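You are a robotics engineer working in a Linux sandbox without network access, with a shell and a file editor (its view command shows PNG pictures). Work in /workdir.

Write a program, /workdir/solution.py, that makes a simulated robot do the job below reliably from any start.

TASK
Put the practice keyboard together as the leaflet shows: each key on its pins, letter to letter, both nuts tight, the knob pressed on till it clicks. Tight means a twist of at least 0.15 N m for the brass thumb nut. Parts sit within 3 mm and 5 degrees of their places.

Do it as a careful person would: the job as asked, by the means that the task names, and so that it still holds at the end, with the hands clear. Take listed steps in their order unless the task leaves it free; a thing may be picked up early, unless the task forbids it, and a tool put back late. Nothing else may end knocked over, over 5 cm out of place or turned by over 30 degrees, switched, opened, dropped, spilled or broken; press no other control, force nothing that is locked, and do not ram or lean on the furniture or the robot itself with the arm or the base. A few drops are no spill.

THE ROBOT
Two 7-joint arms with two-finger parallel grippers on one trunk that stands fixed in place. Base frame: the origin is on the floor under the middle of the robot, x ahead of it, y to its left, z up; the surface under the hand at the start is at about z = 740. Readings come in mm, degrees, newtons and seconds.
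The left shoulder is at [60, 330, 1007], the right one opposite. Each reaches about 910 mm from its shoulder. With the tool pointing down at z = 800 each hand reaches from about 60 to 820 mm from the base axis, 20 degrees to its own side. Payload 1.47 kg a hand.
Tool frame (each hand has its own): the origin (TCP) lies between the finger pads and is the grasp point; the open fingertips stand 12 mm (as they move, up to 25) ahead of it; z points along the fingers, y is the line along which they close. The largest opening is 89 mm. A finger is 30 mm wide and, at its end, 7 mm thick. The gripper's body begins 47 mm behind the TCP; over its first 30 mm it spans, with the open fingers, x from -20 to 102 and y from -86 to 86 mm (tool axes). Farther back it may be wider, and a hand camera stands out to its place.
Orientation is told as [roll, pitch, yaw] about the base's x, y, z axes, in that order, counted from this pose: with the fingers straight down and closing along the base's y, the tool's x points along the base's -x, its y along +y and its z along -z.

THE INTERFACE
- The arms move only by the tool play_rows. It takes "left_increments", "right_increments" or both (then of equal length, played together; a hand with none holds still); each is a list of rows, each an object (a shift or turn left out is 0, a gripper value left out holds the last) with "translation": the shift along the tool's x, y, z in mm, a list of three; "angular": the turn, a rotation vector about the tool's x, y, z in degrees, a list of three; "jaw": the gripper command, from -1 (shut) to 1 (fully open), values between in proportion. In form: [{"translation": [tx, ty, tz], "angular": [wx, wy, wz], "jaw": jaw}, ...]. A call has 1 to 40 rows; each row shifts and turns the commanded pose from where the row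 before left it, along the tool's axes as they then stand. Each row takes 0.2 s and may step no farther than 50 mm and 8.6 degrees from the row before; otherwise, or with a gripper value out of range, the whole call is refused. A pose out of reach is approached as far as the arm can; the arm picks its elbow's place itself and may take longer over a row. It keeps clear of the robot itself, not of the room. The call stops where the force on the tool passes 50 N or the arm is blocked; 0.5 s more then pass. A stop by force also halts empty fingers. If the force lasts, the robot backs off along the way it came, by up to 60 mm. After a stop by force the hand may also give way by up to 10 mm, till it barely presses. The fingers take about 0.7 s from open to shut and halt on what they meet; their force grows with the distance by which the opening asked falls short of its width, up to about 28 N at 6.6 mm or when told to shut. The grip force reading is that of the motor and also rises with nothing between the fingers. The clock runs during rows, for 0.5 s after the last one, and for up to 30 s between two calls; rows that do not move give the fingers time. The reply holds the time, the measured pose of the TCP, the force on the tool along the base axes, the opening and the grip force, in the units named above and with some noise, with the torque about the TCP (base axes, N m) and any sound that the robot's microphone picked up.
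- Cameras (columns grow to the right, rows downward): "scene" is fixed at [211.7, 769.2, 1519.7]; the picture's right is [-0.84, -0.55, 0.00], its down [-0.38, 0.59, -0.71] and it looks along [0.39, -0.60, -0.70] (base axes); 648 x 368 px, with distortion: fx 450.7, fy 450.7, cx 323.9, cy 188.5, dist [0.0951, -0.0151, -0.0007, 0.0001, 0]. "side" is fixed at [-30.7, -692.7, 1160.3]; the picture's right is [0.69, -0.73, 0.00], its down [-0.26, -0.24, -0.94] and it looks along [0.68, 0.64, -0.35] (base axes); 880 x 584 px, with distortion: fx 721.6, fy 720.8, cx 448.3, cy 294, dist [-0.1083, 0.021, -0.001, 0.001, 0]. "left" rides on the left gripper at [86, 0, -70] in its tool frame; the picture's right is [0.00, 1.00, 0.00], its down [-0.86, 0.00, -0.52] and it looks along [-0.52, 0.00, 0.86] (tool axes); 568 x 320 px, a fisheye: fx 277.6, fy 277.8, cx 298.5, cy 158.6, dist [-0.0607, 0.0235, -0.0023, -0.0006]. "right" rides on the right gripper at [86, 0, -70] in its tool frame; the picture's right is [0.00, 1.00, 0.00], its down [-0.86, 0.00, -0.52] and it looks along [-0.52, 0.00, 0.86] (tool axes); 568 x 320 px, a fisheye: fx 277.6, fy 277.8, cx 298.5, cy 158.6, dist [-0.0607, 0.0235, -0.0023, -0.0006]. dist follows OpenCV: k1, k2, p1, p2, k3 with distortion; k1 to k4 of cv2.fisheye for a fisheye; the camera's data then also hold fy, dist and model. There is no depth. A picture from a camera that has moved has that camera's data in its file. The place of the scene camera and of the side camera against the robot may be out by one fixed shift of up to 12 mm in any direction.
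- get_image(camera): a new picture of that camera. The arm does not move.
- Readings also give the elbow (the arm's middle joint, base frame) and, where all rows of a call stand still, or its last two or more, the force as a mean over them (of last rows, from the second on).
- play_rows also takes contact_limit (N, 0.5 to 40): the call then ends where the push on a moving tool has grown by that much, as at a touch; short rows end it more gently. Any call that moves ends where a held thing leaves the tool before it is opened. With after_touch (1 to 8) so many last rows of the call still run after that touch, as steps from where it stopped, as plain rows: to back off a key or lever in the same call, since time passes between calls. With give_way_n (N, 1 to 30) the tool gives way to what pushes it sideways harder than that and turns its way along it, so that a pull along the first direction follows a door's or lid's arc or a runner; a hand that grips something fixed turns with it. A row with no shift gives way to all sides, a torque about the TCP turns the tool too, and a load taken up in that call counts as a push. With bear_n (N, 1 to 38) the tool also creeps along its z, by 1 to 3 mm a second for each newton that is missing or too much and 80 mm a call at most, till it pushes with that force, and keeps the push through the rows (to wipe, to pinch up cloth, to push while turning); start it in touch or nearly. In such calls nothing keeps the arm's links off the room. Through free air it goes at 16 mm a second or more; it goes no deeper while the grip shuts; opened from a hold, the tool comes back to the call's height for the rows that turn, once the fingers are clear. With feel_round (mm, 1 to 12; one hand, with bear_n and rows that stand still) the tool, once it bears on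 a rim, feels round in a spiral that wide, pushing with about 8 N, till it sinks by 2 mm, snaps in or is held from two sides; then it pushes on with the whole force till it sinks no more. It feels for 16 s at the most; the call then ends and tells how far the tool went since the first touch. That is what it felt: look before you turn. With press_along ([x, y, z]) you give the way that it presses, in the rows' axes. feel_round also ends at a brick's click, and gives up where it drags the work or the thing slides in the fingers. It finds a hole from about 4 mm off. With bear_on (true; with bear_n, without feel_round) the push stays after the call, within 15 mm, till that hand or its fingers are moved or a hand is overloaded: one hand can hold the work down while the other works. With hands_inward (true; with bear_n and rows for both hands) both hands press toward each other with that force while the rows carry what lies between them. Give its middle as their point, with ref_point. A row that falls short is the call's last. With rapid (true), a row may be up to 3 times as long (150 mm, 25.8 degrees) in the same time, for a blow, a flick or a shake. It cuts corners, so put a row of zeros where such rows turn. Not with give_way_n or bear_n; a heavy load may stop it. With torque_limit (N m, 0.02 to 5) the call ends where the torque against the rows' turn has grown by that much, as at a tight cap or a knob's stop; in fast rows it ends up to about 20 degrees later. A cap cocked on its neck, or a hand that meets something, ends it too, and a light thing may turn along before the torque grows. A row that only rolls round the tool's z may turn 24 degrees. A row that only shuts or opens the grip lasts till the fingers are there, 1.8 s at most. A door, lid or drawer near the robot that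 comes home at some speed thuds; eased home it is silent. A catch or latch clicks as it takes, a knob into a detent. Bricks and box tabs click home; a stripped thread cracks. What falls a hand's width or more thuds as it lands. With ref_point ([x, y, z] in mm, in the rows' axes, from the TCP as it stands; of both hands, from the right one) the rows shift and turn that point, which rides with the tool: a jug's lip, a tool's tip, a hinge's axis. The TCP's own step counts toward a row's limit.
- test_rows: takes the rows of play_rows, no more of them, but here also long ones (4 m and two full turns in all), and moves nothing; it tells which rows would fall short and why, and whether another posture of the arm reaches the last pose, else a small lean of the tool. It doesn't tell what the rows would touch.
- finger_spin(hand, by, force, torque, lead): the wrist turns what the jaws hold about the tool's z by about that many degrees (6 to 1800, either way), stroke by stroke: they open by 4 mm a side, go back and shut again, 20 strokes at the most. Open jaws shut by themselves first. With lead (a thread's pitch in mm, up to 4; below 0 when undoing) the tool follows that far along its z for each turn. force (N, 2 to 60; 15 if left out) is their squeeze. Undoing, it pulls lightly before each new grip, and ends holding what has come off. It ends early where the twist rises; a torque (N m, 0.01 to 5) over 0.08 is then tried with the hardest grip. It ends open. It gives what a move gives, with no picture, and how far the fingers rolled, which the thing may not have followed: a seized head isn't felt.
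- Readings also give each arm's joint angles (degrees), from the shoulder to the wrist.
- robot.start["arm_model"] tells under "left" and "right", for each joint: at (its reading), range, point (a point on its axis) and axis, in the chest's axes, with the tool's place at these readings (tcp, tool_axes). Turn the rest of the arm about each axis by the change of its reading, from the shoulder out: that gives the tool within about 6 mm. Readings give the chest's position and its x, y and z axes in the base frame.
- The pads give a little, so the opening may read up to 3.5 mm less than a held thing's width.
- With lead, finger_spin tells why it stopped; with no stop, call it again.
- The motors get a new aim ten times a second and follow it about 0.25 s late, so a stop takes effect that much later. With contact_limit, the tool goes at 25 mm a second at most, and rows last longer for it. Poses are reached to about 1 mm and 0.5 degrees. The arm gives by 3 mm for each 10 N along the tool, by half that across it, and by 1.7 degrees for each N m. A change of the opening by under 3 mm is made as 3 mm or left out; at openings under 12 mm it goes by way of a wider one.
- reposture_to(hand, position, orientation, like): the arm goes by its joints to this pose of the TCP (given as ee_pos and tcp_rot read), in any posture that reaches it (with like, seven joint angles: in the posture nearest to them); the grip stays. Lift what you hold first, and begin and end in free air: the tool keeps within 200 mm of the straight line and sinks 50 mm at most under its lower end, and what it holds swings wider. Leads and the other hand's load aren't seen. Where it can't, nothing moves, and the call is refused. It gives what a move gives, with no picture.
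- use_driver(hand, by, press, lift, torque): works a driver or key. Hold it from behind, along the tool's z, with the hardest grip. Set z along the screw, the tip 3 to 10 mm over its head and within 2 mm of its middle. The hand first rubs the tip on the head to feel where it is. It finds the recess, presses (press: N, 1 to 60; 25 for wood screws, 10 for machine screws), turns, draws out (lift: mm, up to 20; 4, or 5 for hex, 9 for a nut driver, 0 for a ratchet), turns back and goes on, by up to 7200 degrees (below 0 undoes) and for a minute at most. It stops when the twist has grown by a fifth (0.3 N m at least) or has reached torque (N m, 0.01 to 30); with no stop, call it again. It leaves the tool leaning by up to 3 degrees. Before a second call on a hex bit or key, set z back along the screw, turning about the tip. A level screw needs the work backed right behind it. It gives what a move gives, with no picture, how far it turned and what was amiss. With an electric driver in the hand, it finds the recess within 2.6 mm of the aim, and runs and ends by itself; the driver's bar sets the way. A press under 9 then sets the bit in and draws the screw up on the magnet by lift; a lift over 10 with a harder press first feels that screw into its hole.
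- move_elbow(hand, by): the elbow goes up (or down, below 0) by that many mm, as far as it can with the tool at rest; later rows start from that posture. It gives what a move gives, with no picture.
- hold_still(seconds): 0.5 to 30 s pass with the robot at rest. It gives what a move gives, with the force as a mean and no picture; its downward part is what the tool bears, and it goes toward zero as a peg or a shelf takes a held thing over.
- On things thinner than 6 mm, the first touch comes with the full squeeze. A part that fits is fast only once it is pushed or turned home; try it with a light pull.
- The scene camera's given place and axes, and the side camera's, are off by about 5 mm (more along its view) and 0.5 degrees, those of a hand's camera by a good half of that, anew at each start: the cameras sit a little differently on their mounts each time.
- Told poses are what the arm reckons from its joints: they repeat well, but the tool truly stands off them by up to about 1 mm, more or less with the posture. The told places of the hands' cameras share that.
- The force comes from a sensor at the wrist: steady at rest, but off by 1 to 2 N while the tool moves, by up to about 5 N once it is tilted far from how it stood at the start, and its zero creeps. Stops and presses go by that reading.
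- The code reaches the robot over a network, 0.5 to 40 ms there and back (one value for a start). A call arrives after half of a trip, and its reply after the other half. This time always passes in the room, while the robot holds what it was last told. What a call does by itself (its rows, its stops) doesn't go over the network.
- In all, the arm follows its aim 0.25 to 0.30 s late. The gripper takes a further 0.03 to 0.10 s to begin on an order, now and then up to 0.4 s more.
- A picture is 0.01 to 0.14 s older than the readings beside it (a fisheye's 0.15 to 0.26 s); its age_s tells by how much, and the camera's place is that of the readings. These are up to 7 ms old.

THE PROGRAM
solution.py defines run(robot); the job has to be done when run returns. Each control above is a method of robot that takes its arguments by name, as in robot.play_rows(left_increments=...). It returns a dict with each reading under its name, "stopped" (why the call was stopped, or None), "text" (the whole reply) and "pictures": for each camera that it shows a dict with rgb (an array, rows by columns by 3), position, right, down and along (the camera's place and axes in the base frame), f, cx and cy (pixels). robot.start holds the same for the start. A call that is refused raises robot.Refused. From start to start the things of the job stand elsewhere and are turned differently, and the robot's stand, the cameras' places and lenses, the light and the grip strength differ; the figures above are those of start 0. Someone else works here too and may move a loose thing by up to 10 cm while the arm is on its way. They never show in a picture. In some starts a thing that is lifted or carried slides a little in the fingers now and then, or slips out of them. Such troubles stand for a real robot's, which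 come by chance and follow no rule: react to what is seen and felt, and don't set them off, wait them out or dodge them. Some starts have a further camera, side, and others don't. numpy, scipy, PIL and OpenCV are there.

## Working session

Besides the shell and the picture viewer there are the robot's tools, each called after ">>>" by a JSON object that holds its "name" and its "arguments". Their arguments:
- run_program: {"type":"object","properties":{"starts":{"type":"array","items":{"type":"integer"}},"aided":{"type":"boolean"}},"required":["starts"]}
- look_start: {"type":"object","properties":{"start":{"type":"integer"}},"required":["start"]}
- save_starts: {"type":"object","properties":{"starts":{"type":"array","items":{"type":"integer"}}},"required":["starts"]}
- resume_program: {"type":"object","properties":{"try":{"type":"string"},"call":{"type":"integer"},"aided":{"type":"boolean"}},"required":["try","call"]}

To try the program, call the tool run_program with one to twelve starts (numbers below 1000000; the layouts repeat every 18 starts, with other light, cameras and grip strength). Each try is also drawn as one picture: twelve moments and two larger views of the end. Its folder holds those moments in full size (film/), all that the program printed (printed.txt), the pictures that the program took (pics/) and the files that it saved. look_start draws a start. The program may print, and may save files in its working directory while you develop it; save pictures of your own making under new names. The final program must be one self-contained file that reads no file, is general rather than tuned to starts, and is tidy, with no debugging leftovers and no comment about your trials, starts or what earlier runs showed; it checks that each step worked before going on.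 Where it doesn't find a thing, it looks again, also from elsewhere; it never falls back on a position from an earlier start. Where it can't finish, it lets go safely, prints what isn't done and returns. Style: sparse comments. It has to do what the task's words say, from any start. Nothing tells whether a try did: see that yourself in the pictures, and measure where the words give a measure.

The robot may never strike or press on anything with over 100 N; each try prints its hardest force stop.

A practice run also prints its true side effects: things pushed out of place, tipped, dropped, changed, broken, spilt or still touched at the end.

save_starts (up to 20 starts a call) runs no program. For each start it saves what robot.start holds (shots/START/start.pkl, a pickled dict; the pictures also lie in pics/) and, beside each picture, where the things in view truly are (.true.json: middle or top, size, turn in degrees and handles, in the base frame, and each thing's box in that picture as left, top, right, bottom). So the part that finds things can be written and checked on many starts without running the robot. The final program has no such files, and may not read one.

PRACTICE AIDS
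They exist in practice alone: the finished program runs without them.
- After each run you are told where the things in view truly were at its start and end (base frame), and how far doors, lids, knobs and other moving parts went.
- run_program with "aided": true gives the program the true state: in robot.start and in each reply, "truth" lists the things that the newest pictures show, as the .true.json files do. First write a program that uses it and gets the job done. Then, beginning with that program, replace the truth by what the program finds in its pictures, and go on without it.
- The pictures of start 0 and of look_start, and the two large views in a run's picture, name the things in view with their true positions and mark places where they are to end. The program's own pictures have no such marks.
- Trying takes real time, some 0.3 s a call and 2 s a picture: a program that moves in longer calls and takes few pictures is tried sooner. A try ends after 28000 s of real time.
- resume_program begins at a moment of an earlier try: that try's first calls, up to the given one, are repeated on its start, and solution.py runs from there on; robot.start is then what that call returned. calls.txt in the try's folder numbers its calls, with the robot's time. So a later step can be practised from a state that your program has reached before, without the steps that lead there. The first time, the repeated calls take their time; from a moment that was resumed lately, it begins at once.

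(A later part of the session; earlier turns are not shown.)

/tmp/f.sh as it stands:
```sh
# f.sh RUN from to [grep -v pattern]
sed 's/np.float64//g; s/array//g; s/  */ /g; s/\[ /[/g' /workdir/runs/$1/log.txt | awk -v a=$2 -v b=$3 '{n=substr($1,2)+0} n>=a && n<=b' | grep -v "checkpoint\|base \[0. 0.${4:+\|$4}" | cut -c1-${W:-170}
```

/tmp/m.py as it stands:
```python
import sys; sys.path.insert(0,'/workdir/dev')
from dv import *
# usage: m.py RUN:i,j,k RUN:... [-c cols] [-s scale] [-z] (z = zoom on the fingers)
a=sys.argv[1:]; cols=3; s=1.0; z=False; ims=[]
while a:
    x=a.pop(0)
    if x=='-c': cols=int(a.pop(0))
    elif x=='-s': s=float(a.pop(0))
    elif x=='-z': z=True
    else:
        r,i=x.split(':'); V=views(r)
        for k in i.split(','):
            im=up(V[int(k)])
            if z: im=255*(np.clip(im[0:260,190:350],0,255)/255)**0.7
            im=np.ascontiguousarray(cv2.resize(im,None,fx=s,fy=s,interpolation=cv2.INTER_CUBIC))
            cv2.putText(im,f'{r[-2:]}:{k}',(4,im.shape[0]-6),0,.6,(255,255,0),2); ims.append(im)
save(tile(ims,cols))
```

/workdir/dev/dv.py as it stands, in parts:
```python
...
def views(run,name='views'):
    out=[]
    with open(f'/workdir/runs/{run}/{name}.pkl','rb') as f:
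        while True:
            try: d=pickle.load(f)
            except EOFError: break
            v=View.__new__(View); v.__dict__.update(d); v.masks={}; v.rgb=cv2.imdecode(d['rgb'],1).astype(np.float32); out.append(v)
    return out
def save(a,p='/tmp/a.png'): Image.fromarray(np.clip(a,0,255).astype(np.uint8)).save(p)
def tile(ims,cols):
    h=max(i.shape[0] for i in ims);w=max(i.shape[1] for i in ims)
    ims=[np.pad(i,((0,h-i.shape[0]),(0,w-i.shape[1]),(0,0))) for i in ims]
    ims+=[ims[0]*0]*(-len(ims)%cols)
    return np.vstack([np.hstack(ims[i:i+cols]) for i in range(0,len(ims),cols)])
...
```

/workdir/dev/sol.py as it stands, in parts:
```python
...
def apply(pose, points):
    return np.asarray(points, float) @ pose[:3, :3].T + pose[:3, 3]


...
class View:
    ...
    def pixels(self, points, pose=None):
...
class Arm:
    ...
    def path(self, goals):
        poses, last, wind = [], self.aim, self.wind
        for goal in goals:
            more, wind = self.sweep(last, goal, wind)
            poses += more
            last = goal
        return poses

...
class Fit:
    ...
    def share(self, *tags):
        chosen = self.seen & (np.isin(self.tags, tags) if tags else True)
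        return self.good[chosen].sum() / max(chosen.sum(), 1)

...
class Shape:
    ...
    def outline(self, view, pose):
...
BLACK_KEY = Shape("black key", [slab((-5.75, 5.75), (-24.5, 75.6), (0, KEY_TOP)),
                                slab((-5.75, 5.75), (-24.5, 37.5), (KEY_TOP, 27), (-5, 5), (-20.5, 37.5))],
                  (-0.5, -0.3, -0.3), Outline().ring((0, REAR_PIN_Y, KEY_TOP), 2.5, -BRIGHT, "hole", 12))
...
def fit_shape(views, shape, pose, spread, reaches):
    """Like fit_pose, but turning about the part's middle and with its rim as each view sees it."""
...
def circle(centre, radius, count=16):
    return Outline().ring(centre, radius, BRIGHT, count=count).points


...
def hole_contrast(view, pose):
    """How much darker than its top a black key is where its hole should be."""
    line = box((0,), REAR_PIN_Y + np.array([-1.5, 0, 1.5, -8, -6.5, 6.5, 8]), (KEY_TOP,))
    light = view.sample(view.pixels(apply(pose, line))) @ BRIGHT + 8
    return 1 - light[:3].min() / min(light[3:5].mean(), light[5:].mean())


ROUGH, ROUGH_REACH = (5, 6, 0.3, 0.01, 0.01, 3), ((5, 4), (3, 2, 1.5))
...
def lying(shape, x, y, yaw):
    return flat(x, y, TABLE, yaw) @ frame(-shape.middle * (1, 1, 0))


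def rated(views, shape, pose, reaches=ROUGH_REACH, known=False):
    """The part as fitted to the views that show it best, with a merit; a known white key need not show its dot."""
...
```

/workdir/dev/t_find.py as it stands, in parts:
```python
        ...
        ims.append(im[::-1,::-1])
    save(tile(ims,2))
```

View /tmp/a.png

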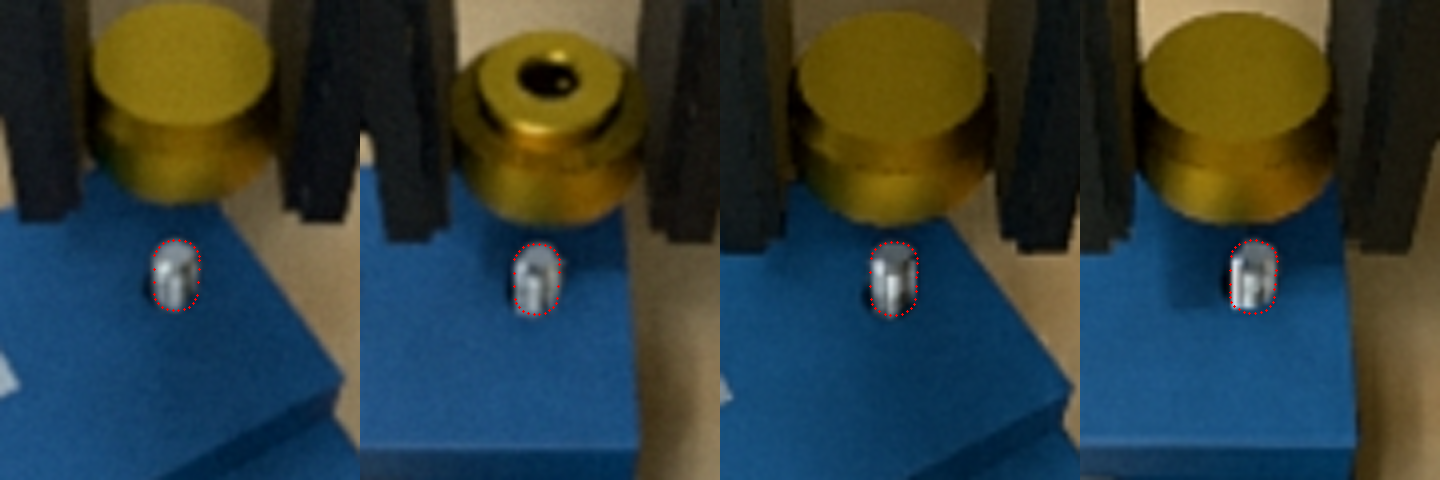

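```bash
cd /workdir/dev; for x in "014_start37 124 124" "014_start37 219 219" "014_start46 117 117" "014_start46 130 130" "014_start51 136 140" "014_start36 541 541" "014_start46 551 551" "014_start41 251 251"; do W=130 sh /tmp/f.sh $x "elbow\|plan\|fetch\|travel"; done
```

```text
[124 199] view 26 left
[124 199] take black key ((0.45), ([-0.01, 1.02, 0.28, -0. , 0. , -0.3 ]))
[124 199] TROUBLE the black key is not where it was [528. 283.6 827.9]
[219 401] view 47 left
[219 401] take black key ((0.2), ([-1.64, -0.6 , -0.02, -0. , -0. , -0.29]))
[219 401] TROUBLE the black key is not where it was [591.9 -120.4 839.6]
[117 202] view 25 left
[117 202] take black key ((0.43), ([-0.23, -1.11, -0.1 , 0. , 0. , 0.14]))
[117 202] TROUBLE the black key is not where it was [418. 348.2 827.8]
[130 231] view 29 left
[130 231] take black key ((0.55), ([-0.71, 54.04, 0.64, 0. , 0. , -179.48]))
[130 231] TROUBLE the black key lies another way [416.9 346.5 827.5]
[136 233] view 28 right
[136 233] take black key ((0.48), ([-0.62, 46.9 , 0.01, -0. , 0. , -179.87]))
[136 233] TROUBLE the black key lies another way [716.4 -153.5 827.4]
[140 240] view 29 right
[140 240] take black key ((0.73), ([0.18, 46.75, 0.03, -0. , -0. , 179.71]))
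[140 240] TROUBLE the black key lies another way [724. -150.8 838. ]
[541 920] view 72 right
[541 920] take nut ((0.77), ([2.09, -0.16, -0.07, 0. , 0. , 0. ])) ((0.92), ([1.95, -0.04, -0.08, -0. , -0. , 0. ]))
[541 920] TROUBLE the nut is not where it was [842.1 -251.2 822.9]
[551 974] view 78 right
[551 974] take nut ((0.78), ([-0.32, 2.06, -0.14, -0. , 0. , 0.01])) ((0.83), ([-0.25, 2.12, -0.08, 0. , 0. , 1.25]))
[551 974] TROUBLE the nut is not where it was [848.8 -170.9 820.1]
[251 409] view 44 left
[251 409] take G ((-0.45), ([3.7 , -5.85, -0. , 0. , 0. , 0.56]))
[251 409] TROUBLE the G is not where it was [302.2 369. 832.7]
```

```bash
cd /workdir/dev; python3 /tmp/m.py -c 4 -s 0.8 014_start37:26,47 014_start46:25,29 014_start51:28,29 014_start36:72 014_start46:78
```

```text
(no output)
```

View /tmp/a.png

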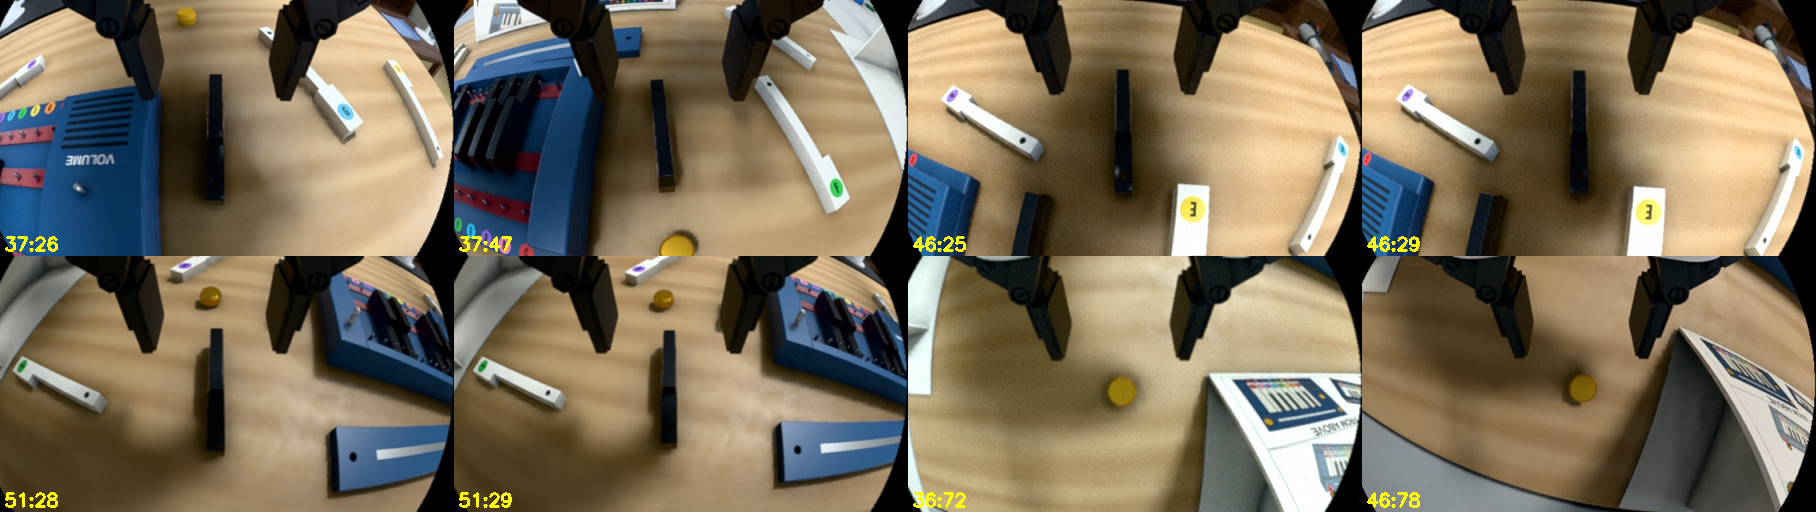

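```bash
cd /workdir/dev; cat > /tmp/p.py <<'E'
import sys; sys.path.insert(0,'/workdir/dev')
from dv import *
ims=[]
for run,i,(x,y,a) in (('014_start37',26,(529,283,-95)),('014_start37',47,(603,-113,-84)),('014_start46',25,(418,348,-81)),('014_start51',28,(717,-153,-76)),('014_start51',29,(717,-153,-76))):
    v=views(run)[i]
    pose=lying(BLACK_KEY,x,y,a)
    f=fit_shape([v],BLACK_KEY,pose,ROUGH,((3,2),(2,1.5))); print(run,i,f.x,f.share(),f.strong.mean(),hole_contrast(v,f.pose),rated([v],BLACK_KEY,pose).merit)
    c=v.pixels(apply(pose,BLACK_KEY.middle)); x0,y0=int(c[0])-28,int(c[1])-90; S=4
    im=cv2.resize(255*(v.rgb[y0:y0+185,x0:x0+56]/255)**.6,None,fx=S,fy=S,interpolation=cv2.INTER_CUBIC); raw=im.copy()
    P=v.pixels(apply(f.pose,BLACK_KEY.outline(v,f.pose).points))
    for p in P: cv2.circle(im,tuple(((p-(x0,y0)+.5)*S).astype(int)),1,(0,255,0),-1)
    ims.append(im[::-1,::-1])
save(tile(ims,5))
E
python3 /tmp/p.py; python3 t_find.py $(cd ../runs; ls -d 014_*) | grep -v round | cut -c1-200; grep -h "take black" ../runs/01[34]*/log.txt | sed 's/.*float64(\([0-9.-]*\)).*/\1/' | sort -n | tr '\n' ' '
```

```text
014_start37 26 [-0.03  0.88  0.1  -0.    0.   -0.93] 0.5 0.7391304347826086 -0.025396973464336225 0.43100063735133887
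014_start37 47 [ 0.03 -0.38 -0.26 -0.   -0.   -0.22] 0.6518518518518519 0.8 0.5459084767667274 0.8117306082205932
014_start46 25 [-0.41  0.26  0.25 -0.    0.    0.17] 0.5217391304347826 0.6739130434782609 -0.14103138181741093 0.43103910351709473
014_start51 28 [-0.64 -0.05 -0.16  0.   -0.   -0.19] 0.5328467153284672 0.7153284671532847 -0.03224743055870993 0.4611516535160072
014_start51 29 [-0.69  0.23 -0.02 -0.    0.   -0.35] 0.5912408759124088 0.7956204379562044 0.3932199838458392 0.7344314278372357
014_start36 | 13.5 | nut d0.1 a0.0 m0.65 | knob [777. 370.] m0.92
014_start37 | 9.7 | knob [351. 261.] m0.88
014_start38 | 13.3 | nut d1.0 a0.0 m0.64 | nut d1.1 a0.0 m0.64 | knob [665. 530.] m0.93
014_start39 | 13.7 | knob [487. 486.] m0.95
014_start41 | 10.4 | knob [671. 449.] m0.96
014_start43 | 9.9 | nut d0.9 a0.0 m0.65 | nut d1.2 a0.0 m0.68 | knob [719. 376.] m0.93
014_start46 | 11.5 | nut d1.7 a0.0 m0.66 | nut d1.8 a0.0 m0.55 | knob [540. 352.] m0.90
014_start47 | 11.5 | nut d1.6 a0.0 m0.66 | knob [699. 406.] m0.89
014_start49 | 12.7 | knob [821. 318.] m0.95
014_start50 | 9.5 | knob [576. 606.] m0.93
014_start51 | 11.8 | knob [839. 463.] m0.92
014_start53 | 11.5 | knob [659. 395.] m0.95
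0.2 0.39 0.4 0.42 0.43 0.45 0.45 0.48 0.51 0.54 0.54 0.55 0.58 0.59 0.6 0.65 0.66 0.68 0.68 0.69 0.71 0.72 0.73 0.74 0.74 0.74 0.74 0.74 0.75 0.75 0.75 0.75 0.75 0.76 0.76 0.78 0.78 0.78 0.78 0.79 0.79 0.8 0.8 0.8 0.8 0.8 0.8 0.81 0.81 0.81 0.81 0.81 0.81 0.82 0.82 0.82 0.82 0.82 0.82 0.82 0.83 0.83 0.83 0.83 0.84 0.84 0.84 0.84 0.85 0.85 0.85 0.86 0.86 0.86 0.86 0.86 0.86 0.87 0.87 0.87 0.88 0.88 0.88 0.88 0.88 0.88 0.88 0.88 0.89 0.89 0.89 0.9 0.9 0.9 0.9 0.91 0.91 0.91 0.92 0.92 0.92 0.92 0.92 0.92 0.92 0.93 0.95 0.96 0.96 0.96 0.96 0.97 0.97 0.97 0.97 0.97 0.98 1.01 1.02 1.03 1.07 1.08 1.11 1.11 1.13 
```

View /tmp/a.png

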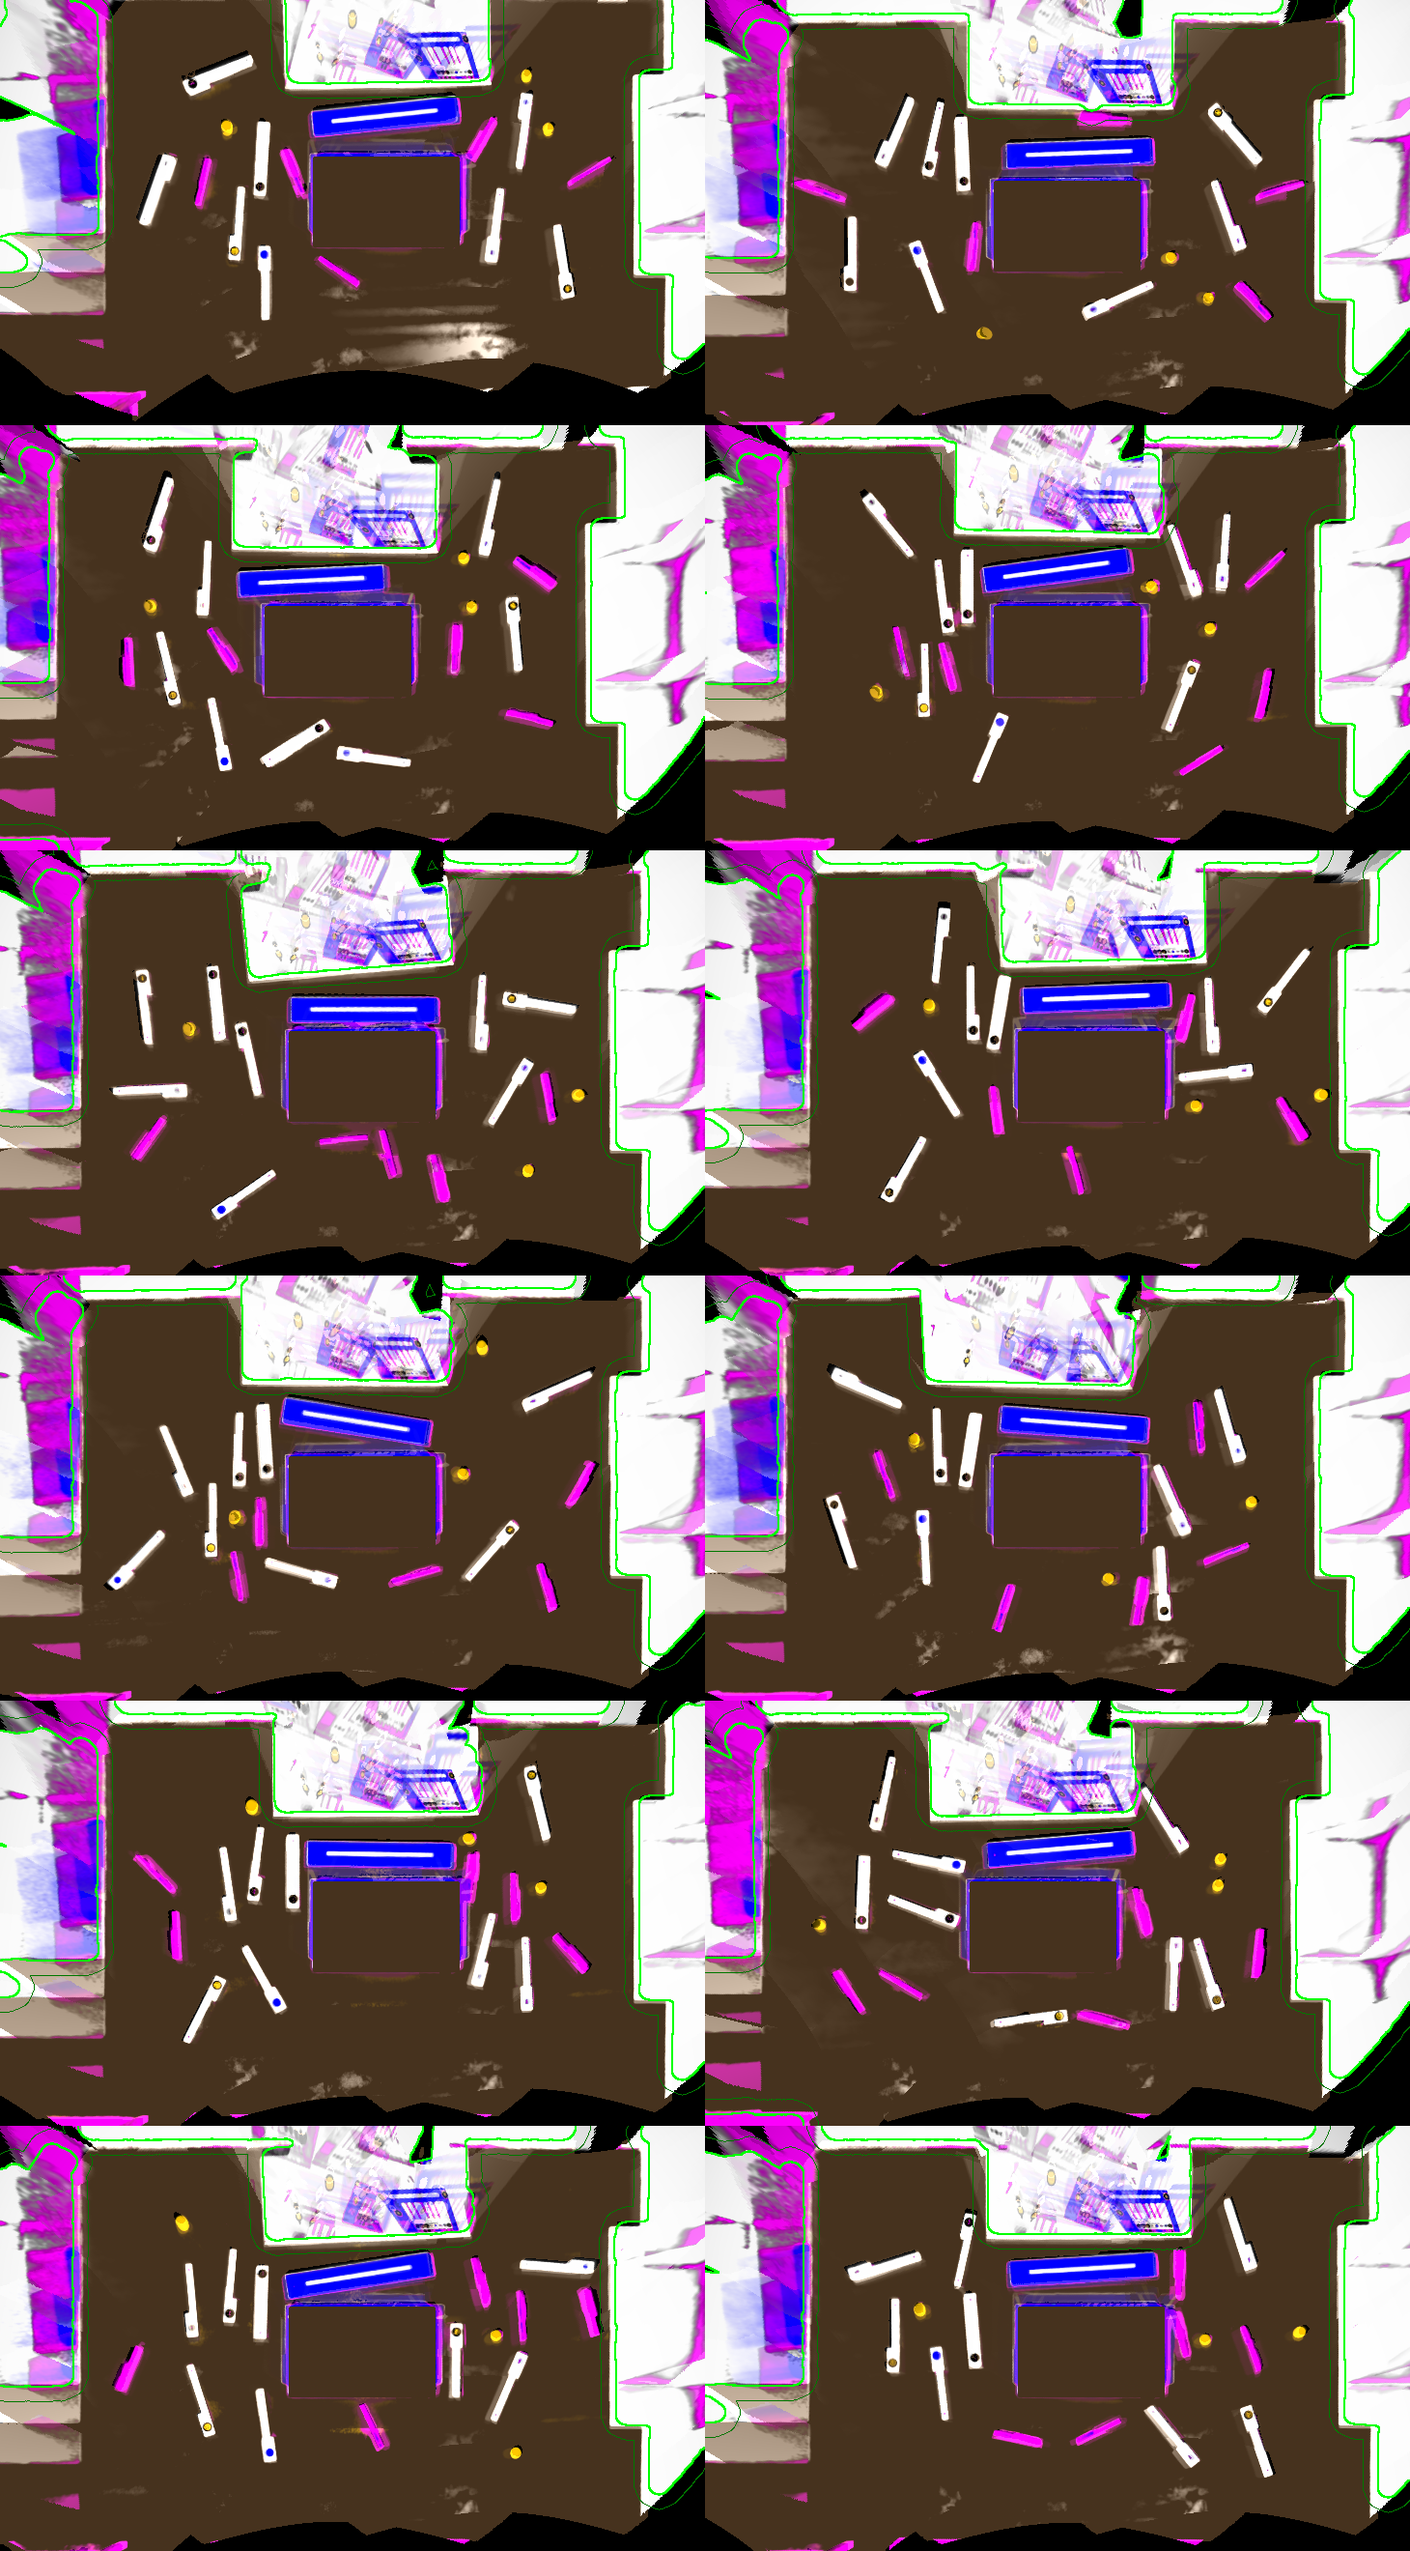

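```bash
cd /workdir/dev; sed -i 's/    save(tile(ims,2))/    save(tile(ims,2),"\/tmp\/charts.png")/' t_find.py; python3 /tmp/p.py >/dev/null; W=150 sh /tmp/f.sh 014_start37 196 219 "elbow\|view\|base\|parts"
```

```text
[199 361] down 0.3 [-0.19 0.1 -0.34 0.2 -0.2 0.27] [0.1 0.2 0.1 -0.01 0.01 0. ]
[204 366] seated black [0.27 0.28]
[204 366] plan black key [792.39 14.48 753.06] left 1422 27.5
[204 366] fetch black key left 222 [3.15 -24.5 33.97] (-86.74340682804757, ([35.61, 10.68])) [578. -120. 740.] -90
[204 366] travel left 229 4 [781.29 99.62 821.34]
[208 375] take black key ((0.92), ([0.04, 0.43, -0.27, -0. , 0. , 0.27]))
[211 379] gripped 0.0 12.5 [0.19 -0.06 -0.52 -0.32 0.03 0.16]
[212 380] travel left 207 3 [553.36 -123.24 790.5 ]
[214 391] laid 2.4003275411679397 12.5
[216 393] plan black key [603.55 -120. 753.5 ] left 9 27.5
[219 401] take black key ((0.2), ([-1.64, -0.6 , -0.02, -0. , -0. , -0.29]))
[219 401] TROUBLE the black key is not where it was [591.9 -120.4 839.6]
```

View /tmp/a.png

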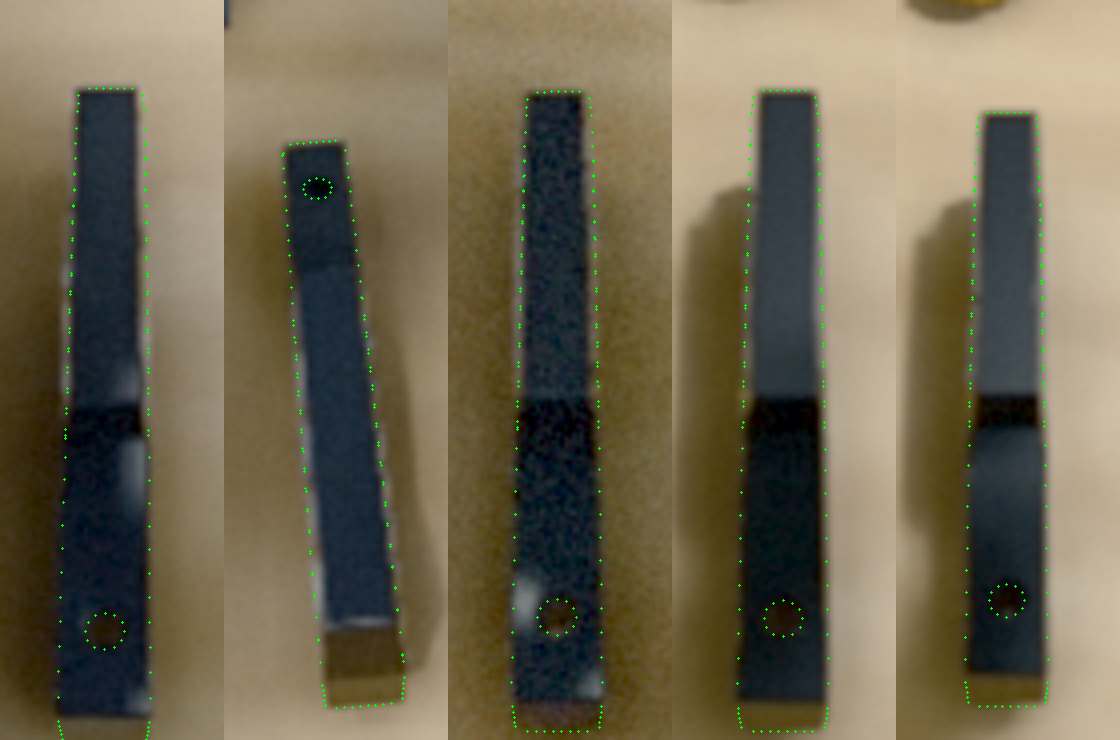

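```bash
cd /workdir/dev; ls -la; wc -l p*.py; cat mk.sh; cat p1_core.py
```

```text
total 14676
drwxr-xr-x 2 agent agent     4096 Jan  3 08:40 .
drwxr-xr-x 8 agent agent     4096 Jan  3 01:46 ..
-rw-r--r-- 1 agent agent 14736964 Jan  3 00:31 ba.pkl
-rw-r--r-- 1 agent agent     5024 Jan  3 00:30 ba.py
-rw-r--r-- 1 agent agent      178 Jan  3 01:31 bases.pkl
-rw-r--r-- 1 agent agent      448 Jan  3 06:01 brief.sh
-rw-r--r-- 1 agent agent     1290 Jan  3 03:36 dv.py
-rw-r--r-- 1 agent agent     1023 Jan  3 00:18 e1.py
-rw-r--r-- 1 agent agent     1373 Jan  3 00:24 e2.py
-rw-r--r-- 1 agent agent     1294 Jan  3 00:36 e3.py
-rw-r--r-- 1 agent agent     1126 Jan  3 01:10 e4.py
-rw-r--r-- 1 agent agent     1448 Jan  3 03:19 e5.py
-rw-r--r-- 1 agent agent      752 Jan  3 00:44 fing.py
-rw-r--r-- 1 agent agent     1260 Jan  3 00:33 geo.py
-rw-r--r-- 1 agent agent     3235 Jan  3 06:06 harness.py
-rw-r--r-- 1 agent agent      998 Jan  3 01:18 k1.py
-rw-r--r-- 1 agent agent      239 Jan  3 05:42 mk.sh
-rw-r--r-- 1 agent agent      427 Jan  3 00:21 mont.py
-rw-r--r-- 1 agent agent    13778 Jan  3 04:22 old_p5.txt
-rw-r--r-- 1 agent agent     1313 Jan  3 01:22 ov.py
-rw-r--r-- 1 agent agent    15983 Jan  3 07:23 p1_core.py
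-rw-r--r-- 1 agent agent    10897 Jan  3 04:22 p2_fit.py
-rw-r--r-- 1 agent agent    19291 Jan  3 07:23 p3_parts.py
-rw-r--r-- 1 agent agent    11252 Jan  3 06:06 p4_plan.py
-rw-r--r-- 1 agent agent    26241 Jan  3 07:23 p5_job.py
-rw-r--r-- 1 agent agent    83664 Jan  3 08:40 sol.py
-rw-r--r-- 1 agent agent      867 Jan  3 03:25 t_col.py
-rw-r--r-- 1 agent agent     1974 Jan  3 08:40 t_find.py
-rw-r--r-- 1 agent agent     1761 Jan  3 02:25 t_plan.py
-rw-r--r-- 1 agent agent     2957 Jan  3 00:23 vlib.py
-rw-r--r-- 1 agent agent     3771 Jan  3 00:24 xlib.py
  400 p1_core.py
  217 p2_fit.py
  378 p3_parts.py
  214 p4_plan.py
  535 p5_job.py
 1744 total
# usage: sh mk.sh ['python line to append']
cd /workdir/dev; cat p[0-9]*.py harness.py > ../solution.py
[ -n "$1" ] && echo "$1" >> ../solution.py
python3 -m py_compile ../solution.py; python3 -m pyflakes ../solution.py 2>/dev/null | head
"""Puts the practice keyboard together: black keys, white keys, top panel, nuts, knob."""
import itertools
import math

import cv2
import numpy as np
from scipy.spatial import ConvexHull
from scipy.spatial.transform import Rotation

TABLE = 740.0
UP = np.array([0.0, 0.0, 1.0])
DOWN = np.diag([-1.0, 1.0, -1.0])
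ARM_SPAN, WRIST_LENGTH, WRIST_OFFSET = 648.9, 246.9, 76.0


class Trouble(Exception):
    """A step did not come out as meant."""


# ---------------------------------------------------------------- poses

def turn(vector):
    return Rotation.from_rotvec(vector, degrees=True).as_matrix()


def turn_of(matrix):
    return Rotation.from_matrix(matrix).as_rotvec(degrees=True)


def frame(position=(0, 0, 0), axes=None):
    pose = np.eye(4)
    pose[:3, 3] = position
    if axes is not None:
        pose[:3, :3] = axes
    return pose


def flat(x, y, z, yaw):
    return frame((x, y, z), turn([0, 0, yaw]))


def tool(position, yaw, lean=(0, 0)):
    return frame(position, turn([lean[0], lean[1], 0]) @ turn([0, 0, yaw]) @ DOWN)


def split(pose):
    """The yaw and lean that tool() makes this pose from."""
    axis = np.cross(-UP, pose[:3, 2])
    size = np.linalg.norm(axis)
    lean = axis * math.degrees(math.atan2(size, -pose[2, 2])) / max(size, 1e-9)
    level = turn(-lean) @ pose[:3, :3] @ DOWN
    return math.degrees(math.atan2(level[1, 0], level[0, 0])), lean[:2]


def inverse(pose):
    return np.linalg.inv(pose)


def apply(pose, points):
    return np.asarray(points, float) @ pose[:3, :3].T + pose[:3, 3]


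def nudged(pose, change):
    return pose @ frame(change[:3], turn(change[3:6]))


def difference(pose, other):
    """The change that nudges one pose into the other."""
    change = inverse(pose) @ other
    return np.r_[change[:3, 3], turn_of(change[:3, :3])]


def within(change, mm, degrees):
    return np.linalg.norm(change[:3]) <= mm and np.linalg.norm(change[3:6]) <= degrees


def shifted(pose, by):
    return frame(by) @ pose


def raised(pose, by):
    return shifted(pose, (0, 0, by))


def backed(pose, by):
    return pose @ frame((0, 0, -by))


def yaw_of(pose):
    return math.degrees(math.atan2(pose[1, 0], pose[0, 0]))


def wrap(angle):
    return (angle + 180.0) % 360.0 - 180.0


def tip_length(opening):
    return math.sqrt(55.0 ** 2 - ((opening - 17.0) / 2) ** 2) - 29.8


# ---------------------------------------------------------------- cameras

MOUNT = frame((86.0, 0.0, -70.0), turn([0, -31.15, 0]) @ turn([0, 0, 90]))


class View:
    """One picture, with its lens and the pose it was taken from."""

    def __init__(self, picture, hand=None, opening=None, mount=None, tool_pose=None):
        self.rgb = np.asarray(picture["rgb"], np.float32)
        self.focal = np.array([picture["f"], picture.get("fy", picture["f"])], float)
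        self.centre = np.array([picture["cx"], picture["cy"]], float)
        self.dist = np.r_[picture.get("dist", ()), np.zeros(5)]
        self.fisheye = picture.get("model") == "fisheye"
        axes = np.stack([picture["right"], picture["down"], picture["along"]], 1)
        self.told = frame(picture["position"], Rotation.from_matrix(axes).as_matrix())
        self.hand, self.opening, self.masks = hand, opening, {}
        self.tool = self.told @ inverse(MOUNT) if tool_pose is None else tool_pose
        self.pose = self.told if mount is None else nudged(self.told, mount)

    def pixels(self, points, pose=None):
        x, y, z = np.moveaxis(apply(inverse(self.pose if pose is None else pose), points), -1, 0)
        k = self.dist
        if self.fisheye:
            r = np.hypot(x, y) + 1e-9
            t = np.minimum(np.arctan2(r, z), 1.6)
            q = t * t
            scale = t * (1 + q * (k[0] + q * (k[1] + q * (k[2] + q * k[3])))) / r
            u, v = x * scale, y * scale
        else:
            z = np.maximum(z, 1e-3)
            x, y = np.clip(x / z, -1.3, 1.3), np.clip(y / z, -1.3, 1.3)
            q = x * x + y * y
            scale = 1 + q * (k[0] + q * (k[1] + q * k[4]))
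            u = x * scale + 2 * k[2] * x * y + k[3] * (q + 2 * x * x)
            v = y * scale + 2 * k[3] * x * y + k[2] * (q + 2 * y * y)
        return np.stack([u, v], -1) * self.focal + self.centre

    def sample(self, pixels, image=None, how=cv2.INTER_LINEAR):
        grid = np.asarray(pixels, np.float32)
        rows = grid.reshape(1, -1, 2) if grid.ndim == 2 else grid
        found = cv2.remap(self.rgb if image is None else image, rows, None, how)
        return found[0] if grid.ndim == 2 else found

    def clear(self, grow=2):
        """Mask of the pixels that show neither the fingers nor the lens's rim."""
        key = (grow, self.pose.tobytes())
        if key not in self.masks:
            v, u = np.ogrid[:self.rgb.shape[0], :self.rgb.shape[1]]
            mask = (np.hypot(u - self.centre[0], v - self.centre[1]) < 0.98 * self.focal[0]).astype(np.uint8)
            mask[[0, -1]] = mask[:, [0, -1]] = 0
            for side, block in itertools.product((-1, 1), finger_blocks(self.opening)):
                corners = self.pixels(apply(self.tool, block * (1, side, 1)))
                cv2.fillConvexPoly(mask, cv2.convexHull(np.round(corners).astype(np.int32)), 0)
            self.masks[key] = cv2.erode(mask, np.ones((2 * grow + 1,) * 2, np.uint8))
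        return self.masks[key]

    def from_above(self, area, z, step, image=None):
        """The plane at height z as a picture whose rows run along x and columns along y."""
        x, y = np.mgrid[area[0]:area[1]:step, area[2]:area[3]:step]
        pixels = self.pixels(np.stack([x, y, np.full(x.shape, float(z))], -1))
        seen = self.sample(pixels, self.clear(4 if self.hand else 1), cv2.INTER_NEAREST) > 0
        return self.sample(pixels, image), seen


def box(xs, ys, zs):
    return np.array(list(itertools.product(xs, ys, zs)), float)


def finger_blocks(opening):
    half, tip = opening / 2, tip_length(opening)
    return [box((-15, 15), (half, half + 7), (tip - 42, tip)),
            box((-10, 10), (half, half + 13), (tip - 42, tip - 18)),
            np.vstack([box((-15, 15), (half - 1, half + 18), (tip - 40,)),
                       box((-15, 15), (half - 10, half + 55), (tip - 75,))])]


# ---------------------------------------------------------------- arms

class Arm:
    def __init__(self, robot, name):
        self.robot, self.name = robot, name
        self.side = 1 if name == "left" else -1
        self.reply = robot.start
        point = robot.start["arm_model"][name]["point"][1]
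        self.shoulder = np.array(robot.start["chest position"]) + point
        self.mount = np.zeros(6)
        self.parked, self.clicked, self.balked = False, False, []
        self.resync()

    def call(self, control, **arguments):
        self.reply = getattr(self.robot, control)(**arguments)
        sounds = self.reply["text"].partition("heard:")[2].partition("\n")[0]
        self.clicked |= "snap" in sounds or "click" in sounds
        return self.reply["stopped"]

    def read(self, what):
        return np.array(self.reply[f"{self.name}_{what}"], float)

    @property
    def pose(self):
        axes = Rotation.from_euler("xyz", self.read("tcp_rot"), degrees=True).as_matrix()
        return frame(self.read("ee_pos"), axes @ DOWN)

    @property
    def opening(self):
        return float(self.read("gripper_width"))

    @property
    def load(self):
        return np.r_[self.read("ft_force"), self.read("moment")]

    def resync(self):
        self.aim, self.trust = self.pose, 1
        self.wind = self.winding(self.aim, self.read("joint angles")[6] + 180)

    def bearing(self, position):
        return math.degrees(math.atan2(position[1] - self.shoulder[1], position[0] - self.shoulder[0]))

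    def winding(self, pose, near=180):
        """The tool's yaw against the arm's bearing; the last joint allows 5 to 355."""
        bearing = np.arctan2(pose[..., 1, 3] - self.shoulder[1], pose[..., 0, 3] - self.shoulder[0])
        yaw = np.arctan2(-pose[..., 0, 1] - pose[..., 1, 0], pose[..., 1, 1] - pose[..., 0, 0])
        return near + wrap(self.side * np.degrees(yaw - bearing) - near)

    def slack(self, pose):
        """How many mm the arm could still stretch at this pose."""
        z = pose[..., :3, 2]
        wrist = pose[..., :3, 3] - WRIST_LENGTH * z - self.shoulder
        along = (wrist * z).sum(-1)
        across = np.linalg.norm(wrist - along[..., None] * z, axis=-1)
        return ARM_SPAN - np.hypot(along, across - WRIST_OFFSET)

    def within_reach(self, pose, slack=6):
        """The pose, leant outward as far as the arm needs it."""
        outward = math.radians(self.bearing(pose[:3, 3]))
        more = turn([math.sin(outward), -math.cos(outward), 0])
        pose = pose.copy()
        for _ in range(60):
            if self.slack(pose) >= slack:
                break
            pose[:3, :3] = more @ pose[:3, :3]
        return pose

    def rows(self, poses, step=48.0, angle=8.3):
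        rows, last = [], self.aim
        for pose in poses:
            shift = pose[:3, 3] - last[:3, 3]
            spin = turn_of(last[:3, :3].T @ pose[:3, :3])
            count = max(1, math.ceil(np.linalg.norm(shift) / step), math.ceil(np.linalg.norm(spin) / angle))
            for i in range(count):
                axes = last[:3, :3] @ turn(spin * i / count)
                rows.append({"translation": (axes.T @ shift / count).tolist(), "angular": (spin / count).tolist()})
            last = pose
        return rows

    def play(self, rows, **options):
        return self.call("play_rows", **{self.name + "_increments": rows}, **options)

    def follow(self, poses, step=48.0, opening=None):
        """Moves through free air."""
        rows = self.rows(poses, step)
        if opening is not None:
            rows[0]["jaw"] = jaw_for(opening)
        for first in range(0, len(rows), 40):
            stopped = self.play(rows[first:first + 40])
            if self.hindered():
                self.balk([self.aim] + poses)
            if stopped:
                self.resync()
                raise Trouble(f"the {self.name} arm was stopped: {stopped}")
        self.aim = poses[-1].copy()
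        self.wind = self.winding(self.aim, self.read("joint angles")[6] + 180)
        if self.astray():
            self.rest()
            if self.astray():
                self.resync()
                raise Trouble(f"the {self.name} arm fell short")

    def hindered(self):
        return "out of reach" in self.reply["text"] or "leant on" in self.reply["text"]

    def balk(self, poses):
        """Backs away along a path whose end the arm could not get to, and remembers the place."""
        self.resync()
        self.balked.append(poses[-1][:2, 3])
        here = np.argmin([np.linalg.norm(difference(self.aim, pose)) for pose in poses])
        self.play(self.rows(poses[max(here - 1, 0)::-1][:6])[:40])
        self.resync()
        raise Trouble(f"a place was out of the {self.name} arm's reach")

    def error(self):
        return difference(self.aim, self.pose)

    def astray(self):
        return not within(self.error(), 6, 2)

    def sweep(self, start, goal, wind):
        """Poses from start to goal that turn the wrist the way it can go; also the final winding."""
        end = self.winding(goal, wind)
        if not -6 <= end <= 366:
            end %= 360
        lean, lean_end = split(start)[1], split(goal)[1]
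        shift = goal[:3, 3] - start[:3, 3]
        yaw_change = self.side * (end - wind) + self.bearing(goal[:3, 3]) - self.bearing(start[:3, 3])
        count = math.ceil(max(np.linalg.norm(shift) / 45, (abs(yaw_change) + np.linalg.norm(lean_end - lean)) / 7.3))
        poses = []
        for part in np.r_[0.35, 1:count, count - 0.35] / count if count > 1 else []:
            position = start[:3, 3] + shift * part
            yaw = self.bearing(position) + self.side * (wind + (end - wind) * part)
            poses.append(self.within_reach(tool(position, yaw, lean + (lean_end - lean) * part), 4))
        return poses + [goal], end

    def path(self, goals):
        poses, last, wind = [], self.aim, self.wind
        for goal in goals:
            more, wind = self.sweep(last, goal, wind)
            poses += more
            last = goal
        return poses

    def move(self, *goals, **options):
        self.follow(self.path(goals), **options)

    def settle(self, goal):
        """Moves to a pose nearby and corrects till the readings agree with it."""
        self.move(goal)
        for _ in range(3):
            error = difference(self.pose, goal)
            if within(error * (1, 1, 0.4, 0.5, 0.5, 1), 0.35, 0.17):
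                break
            self.follow([nudged(self.aim, 0.85 * error)])

    def touch(self, goal, limit, step):
        """Goes straight to the goal unless it meets something; tells how many mm were left."""
        start, way = self.aim, goal[:3, 3] - self.aim[:3, 3]
        rows = self.rows([goal], max(step, np.linalg.norm(way) / 39))
        if not self.play(rows, contact_limit=limit):
            if self.hindered():
                self.balk([start, goal])
            self.aim = goal.copy()
            return 0.0
        part = np.clip((self.pose[:3, 3] - start[:3, 3]) @ way / (way @ way), 0, 1)
        self.aim = frame(start[:3, 3] + part * way, start[:3, :3] @ turn(part * turn_of(start[:3, :3].T @ goal[:3, :3])))
        return max(0.01, (1 - part) * float(np.linalg.norm(way)))

    def unwind(self):
        """Turns the wrist away from its end stop, if it stands near it."""
        angle = self.read("joint angles")[6]
        if abs(angle) > 160:
            self.follow([frame(self.aim[:3, 3], turn([0, 0, -math.copysign(25, angle) * self.side]) @ self.aim[:3, :3])])

    def lift_elbow(self):
        """Brings an elbow that has swung out to a side back up, clear of what stands round the table."""
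        line = self.aim[:3, 3] - WRIST_LENGTH * self.aim[:3, 2] - self.shoulder
        line /= np.linalg.norm(line)
        out = self.read("elbow") - self.shoulder
        out -= (out @ line) * line
        top = np.linalg.norm(out) * np.linalg.norm(line[:2])
        if out[2] < 0.87 * top and top - out[2] > 10:
            before = (self.pose, self.read("elbow"), self.read("joint angles"))  #dev
            try:
                self.call("move_elbow", hand=self.name, by=float(top - out[2]))
            except self.robot.Refused as e:
                log('NOTE elbow refused', e)  #dev
                return
            log('elbow', round(top - out[2]), before[1], self.read("elbow"), before[2][6], self.read("joint angles")[6], difference(before[0], self.pose), self.reply['stopped'])  #dev
            self.resync()

    def grip(self, opening):
        for _ in range(3):
            if not self.play([{"jaw": jaw_for(opening)}]):
                break
            self.resync()
        return self.opening

    def rest(self):
        """Waits till the arm stands; the commanded pose is the running mean of what the readings then say of it."""
        self.call("hold_still", seconds=0.5)
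        if not self.astray():
            self.trust = min(self.trust + 1, 8)
            self.aim = nudged(self.aim, self.error() / self.trust)

    def look(self):
        self.rest()
        picture = self.robot.get_image(camera=self.name)["pictures"][self.name]
        return View(picture, self.name, self.opening, self.mount, self.pose)

    def eye_on(self, target, distance, yaw, pitch=0.0):
        """The tool pose from which the hand's camera looks at a point."""
        for more in range(0, 90, 5):
            pose = frame(target, turn([0, 0, yaw + self.side * more]) @ turn([0, pitch, 0]) @ DOWN @ MOUNT[:3, :3])
            pose = pose @ frame((0, 0, -distance)) @ inverse(MOUNT)
            if 15 < self.winding(pose) < 270:
                break
        return self.within_reach(pose)


def jaw_for(opening):
    return float(np.clip(opening / 44.5 - 1, -1, 1))
```

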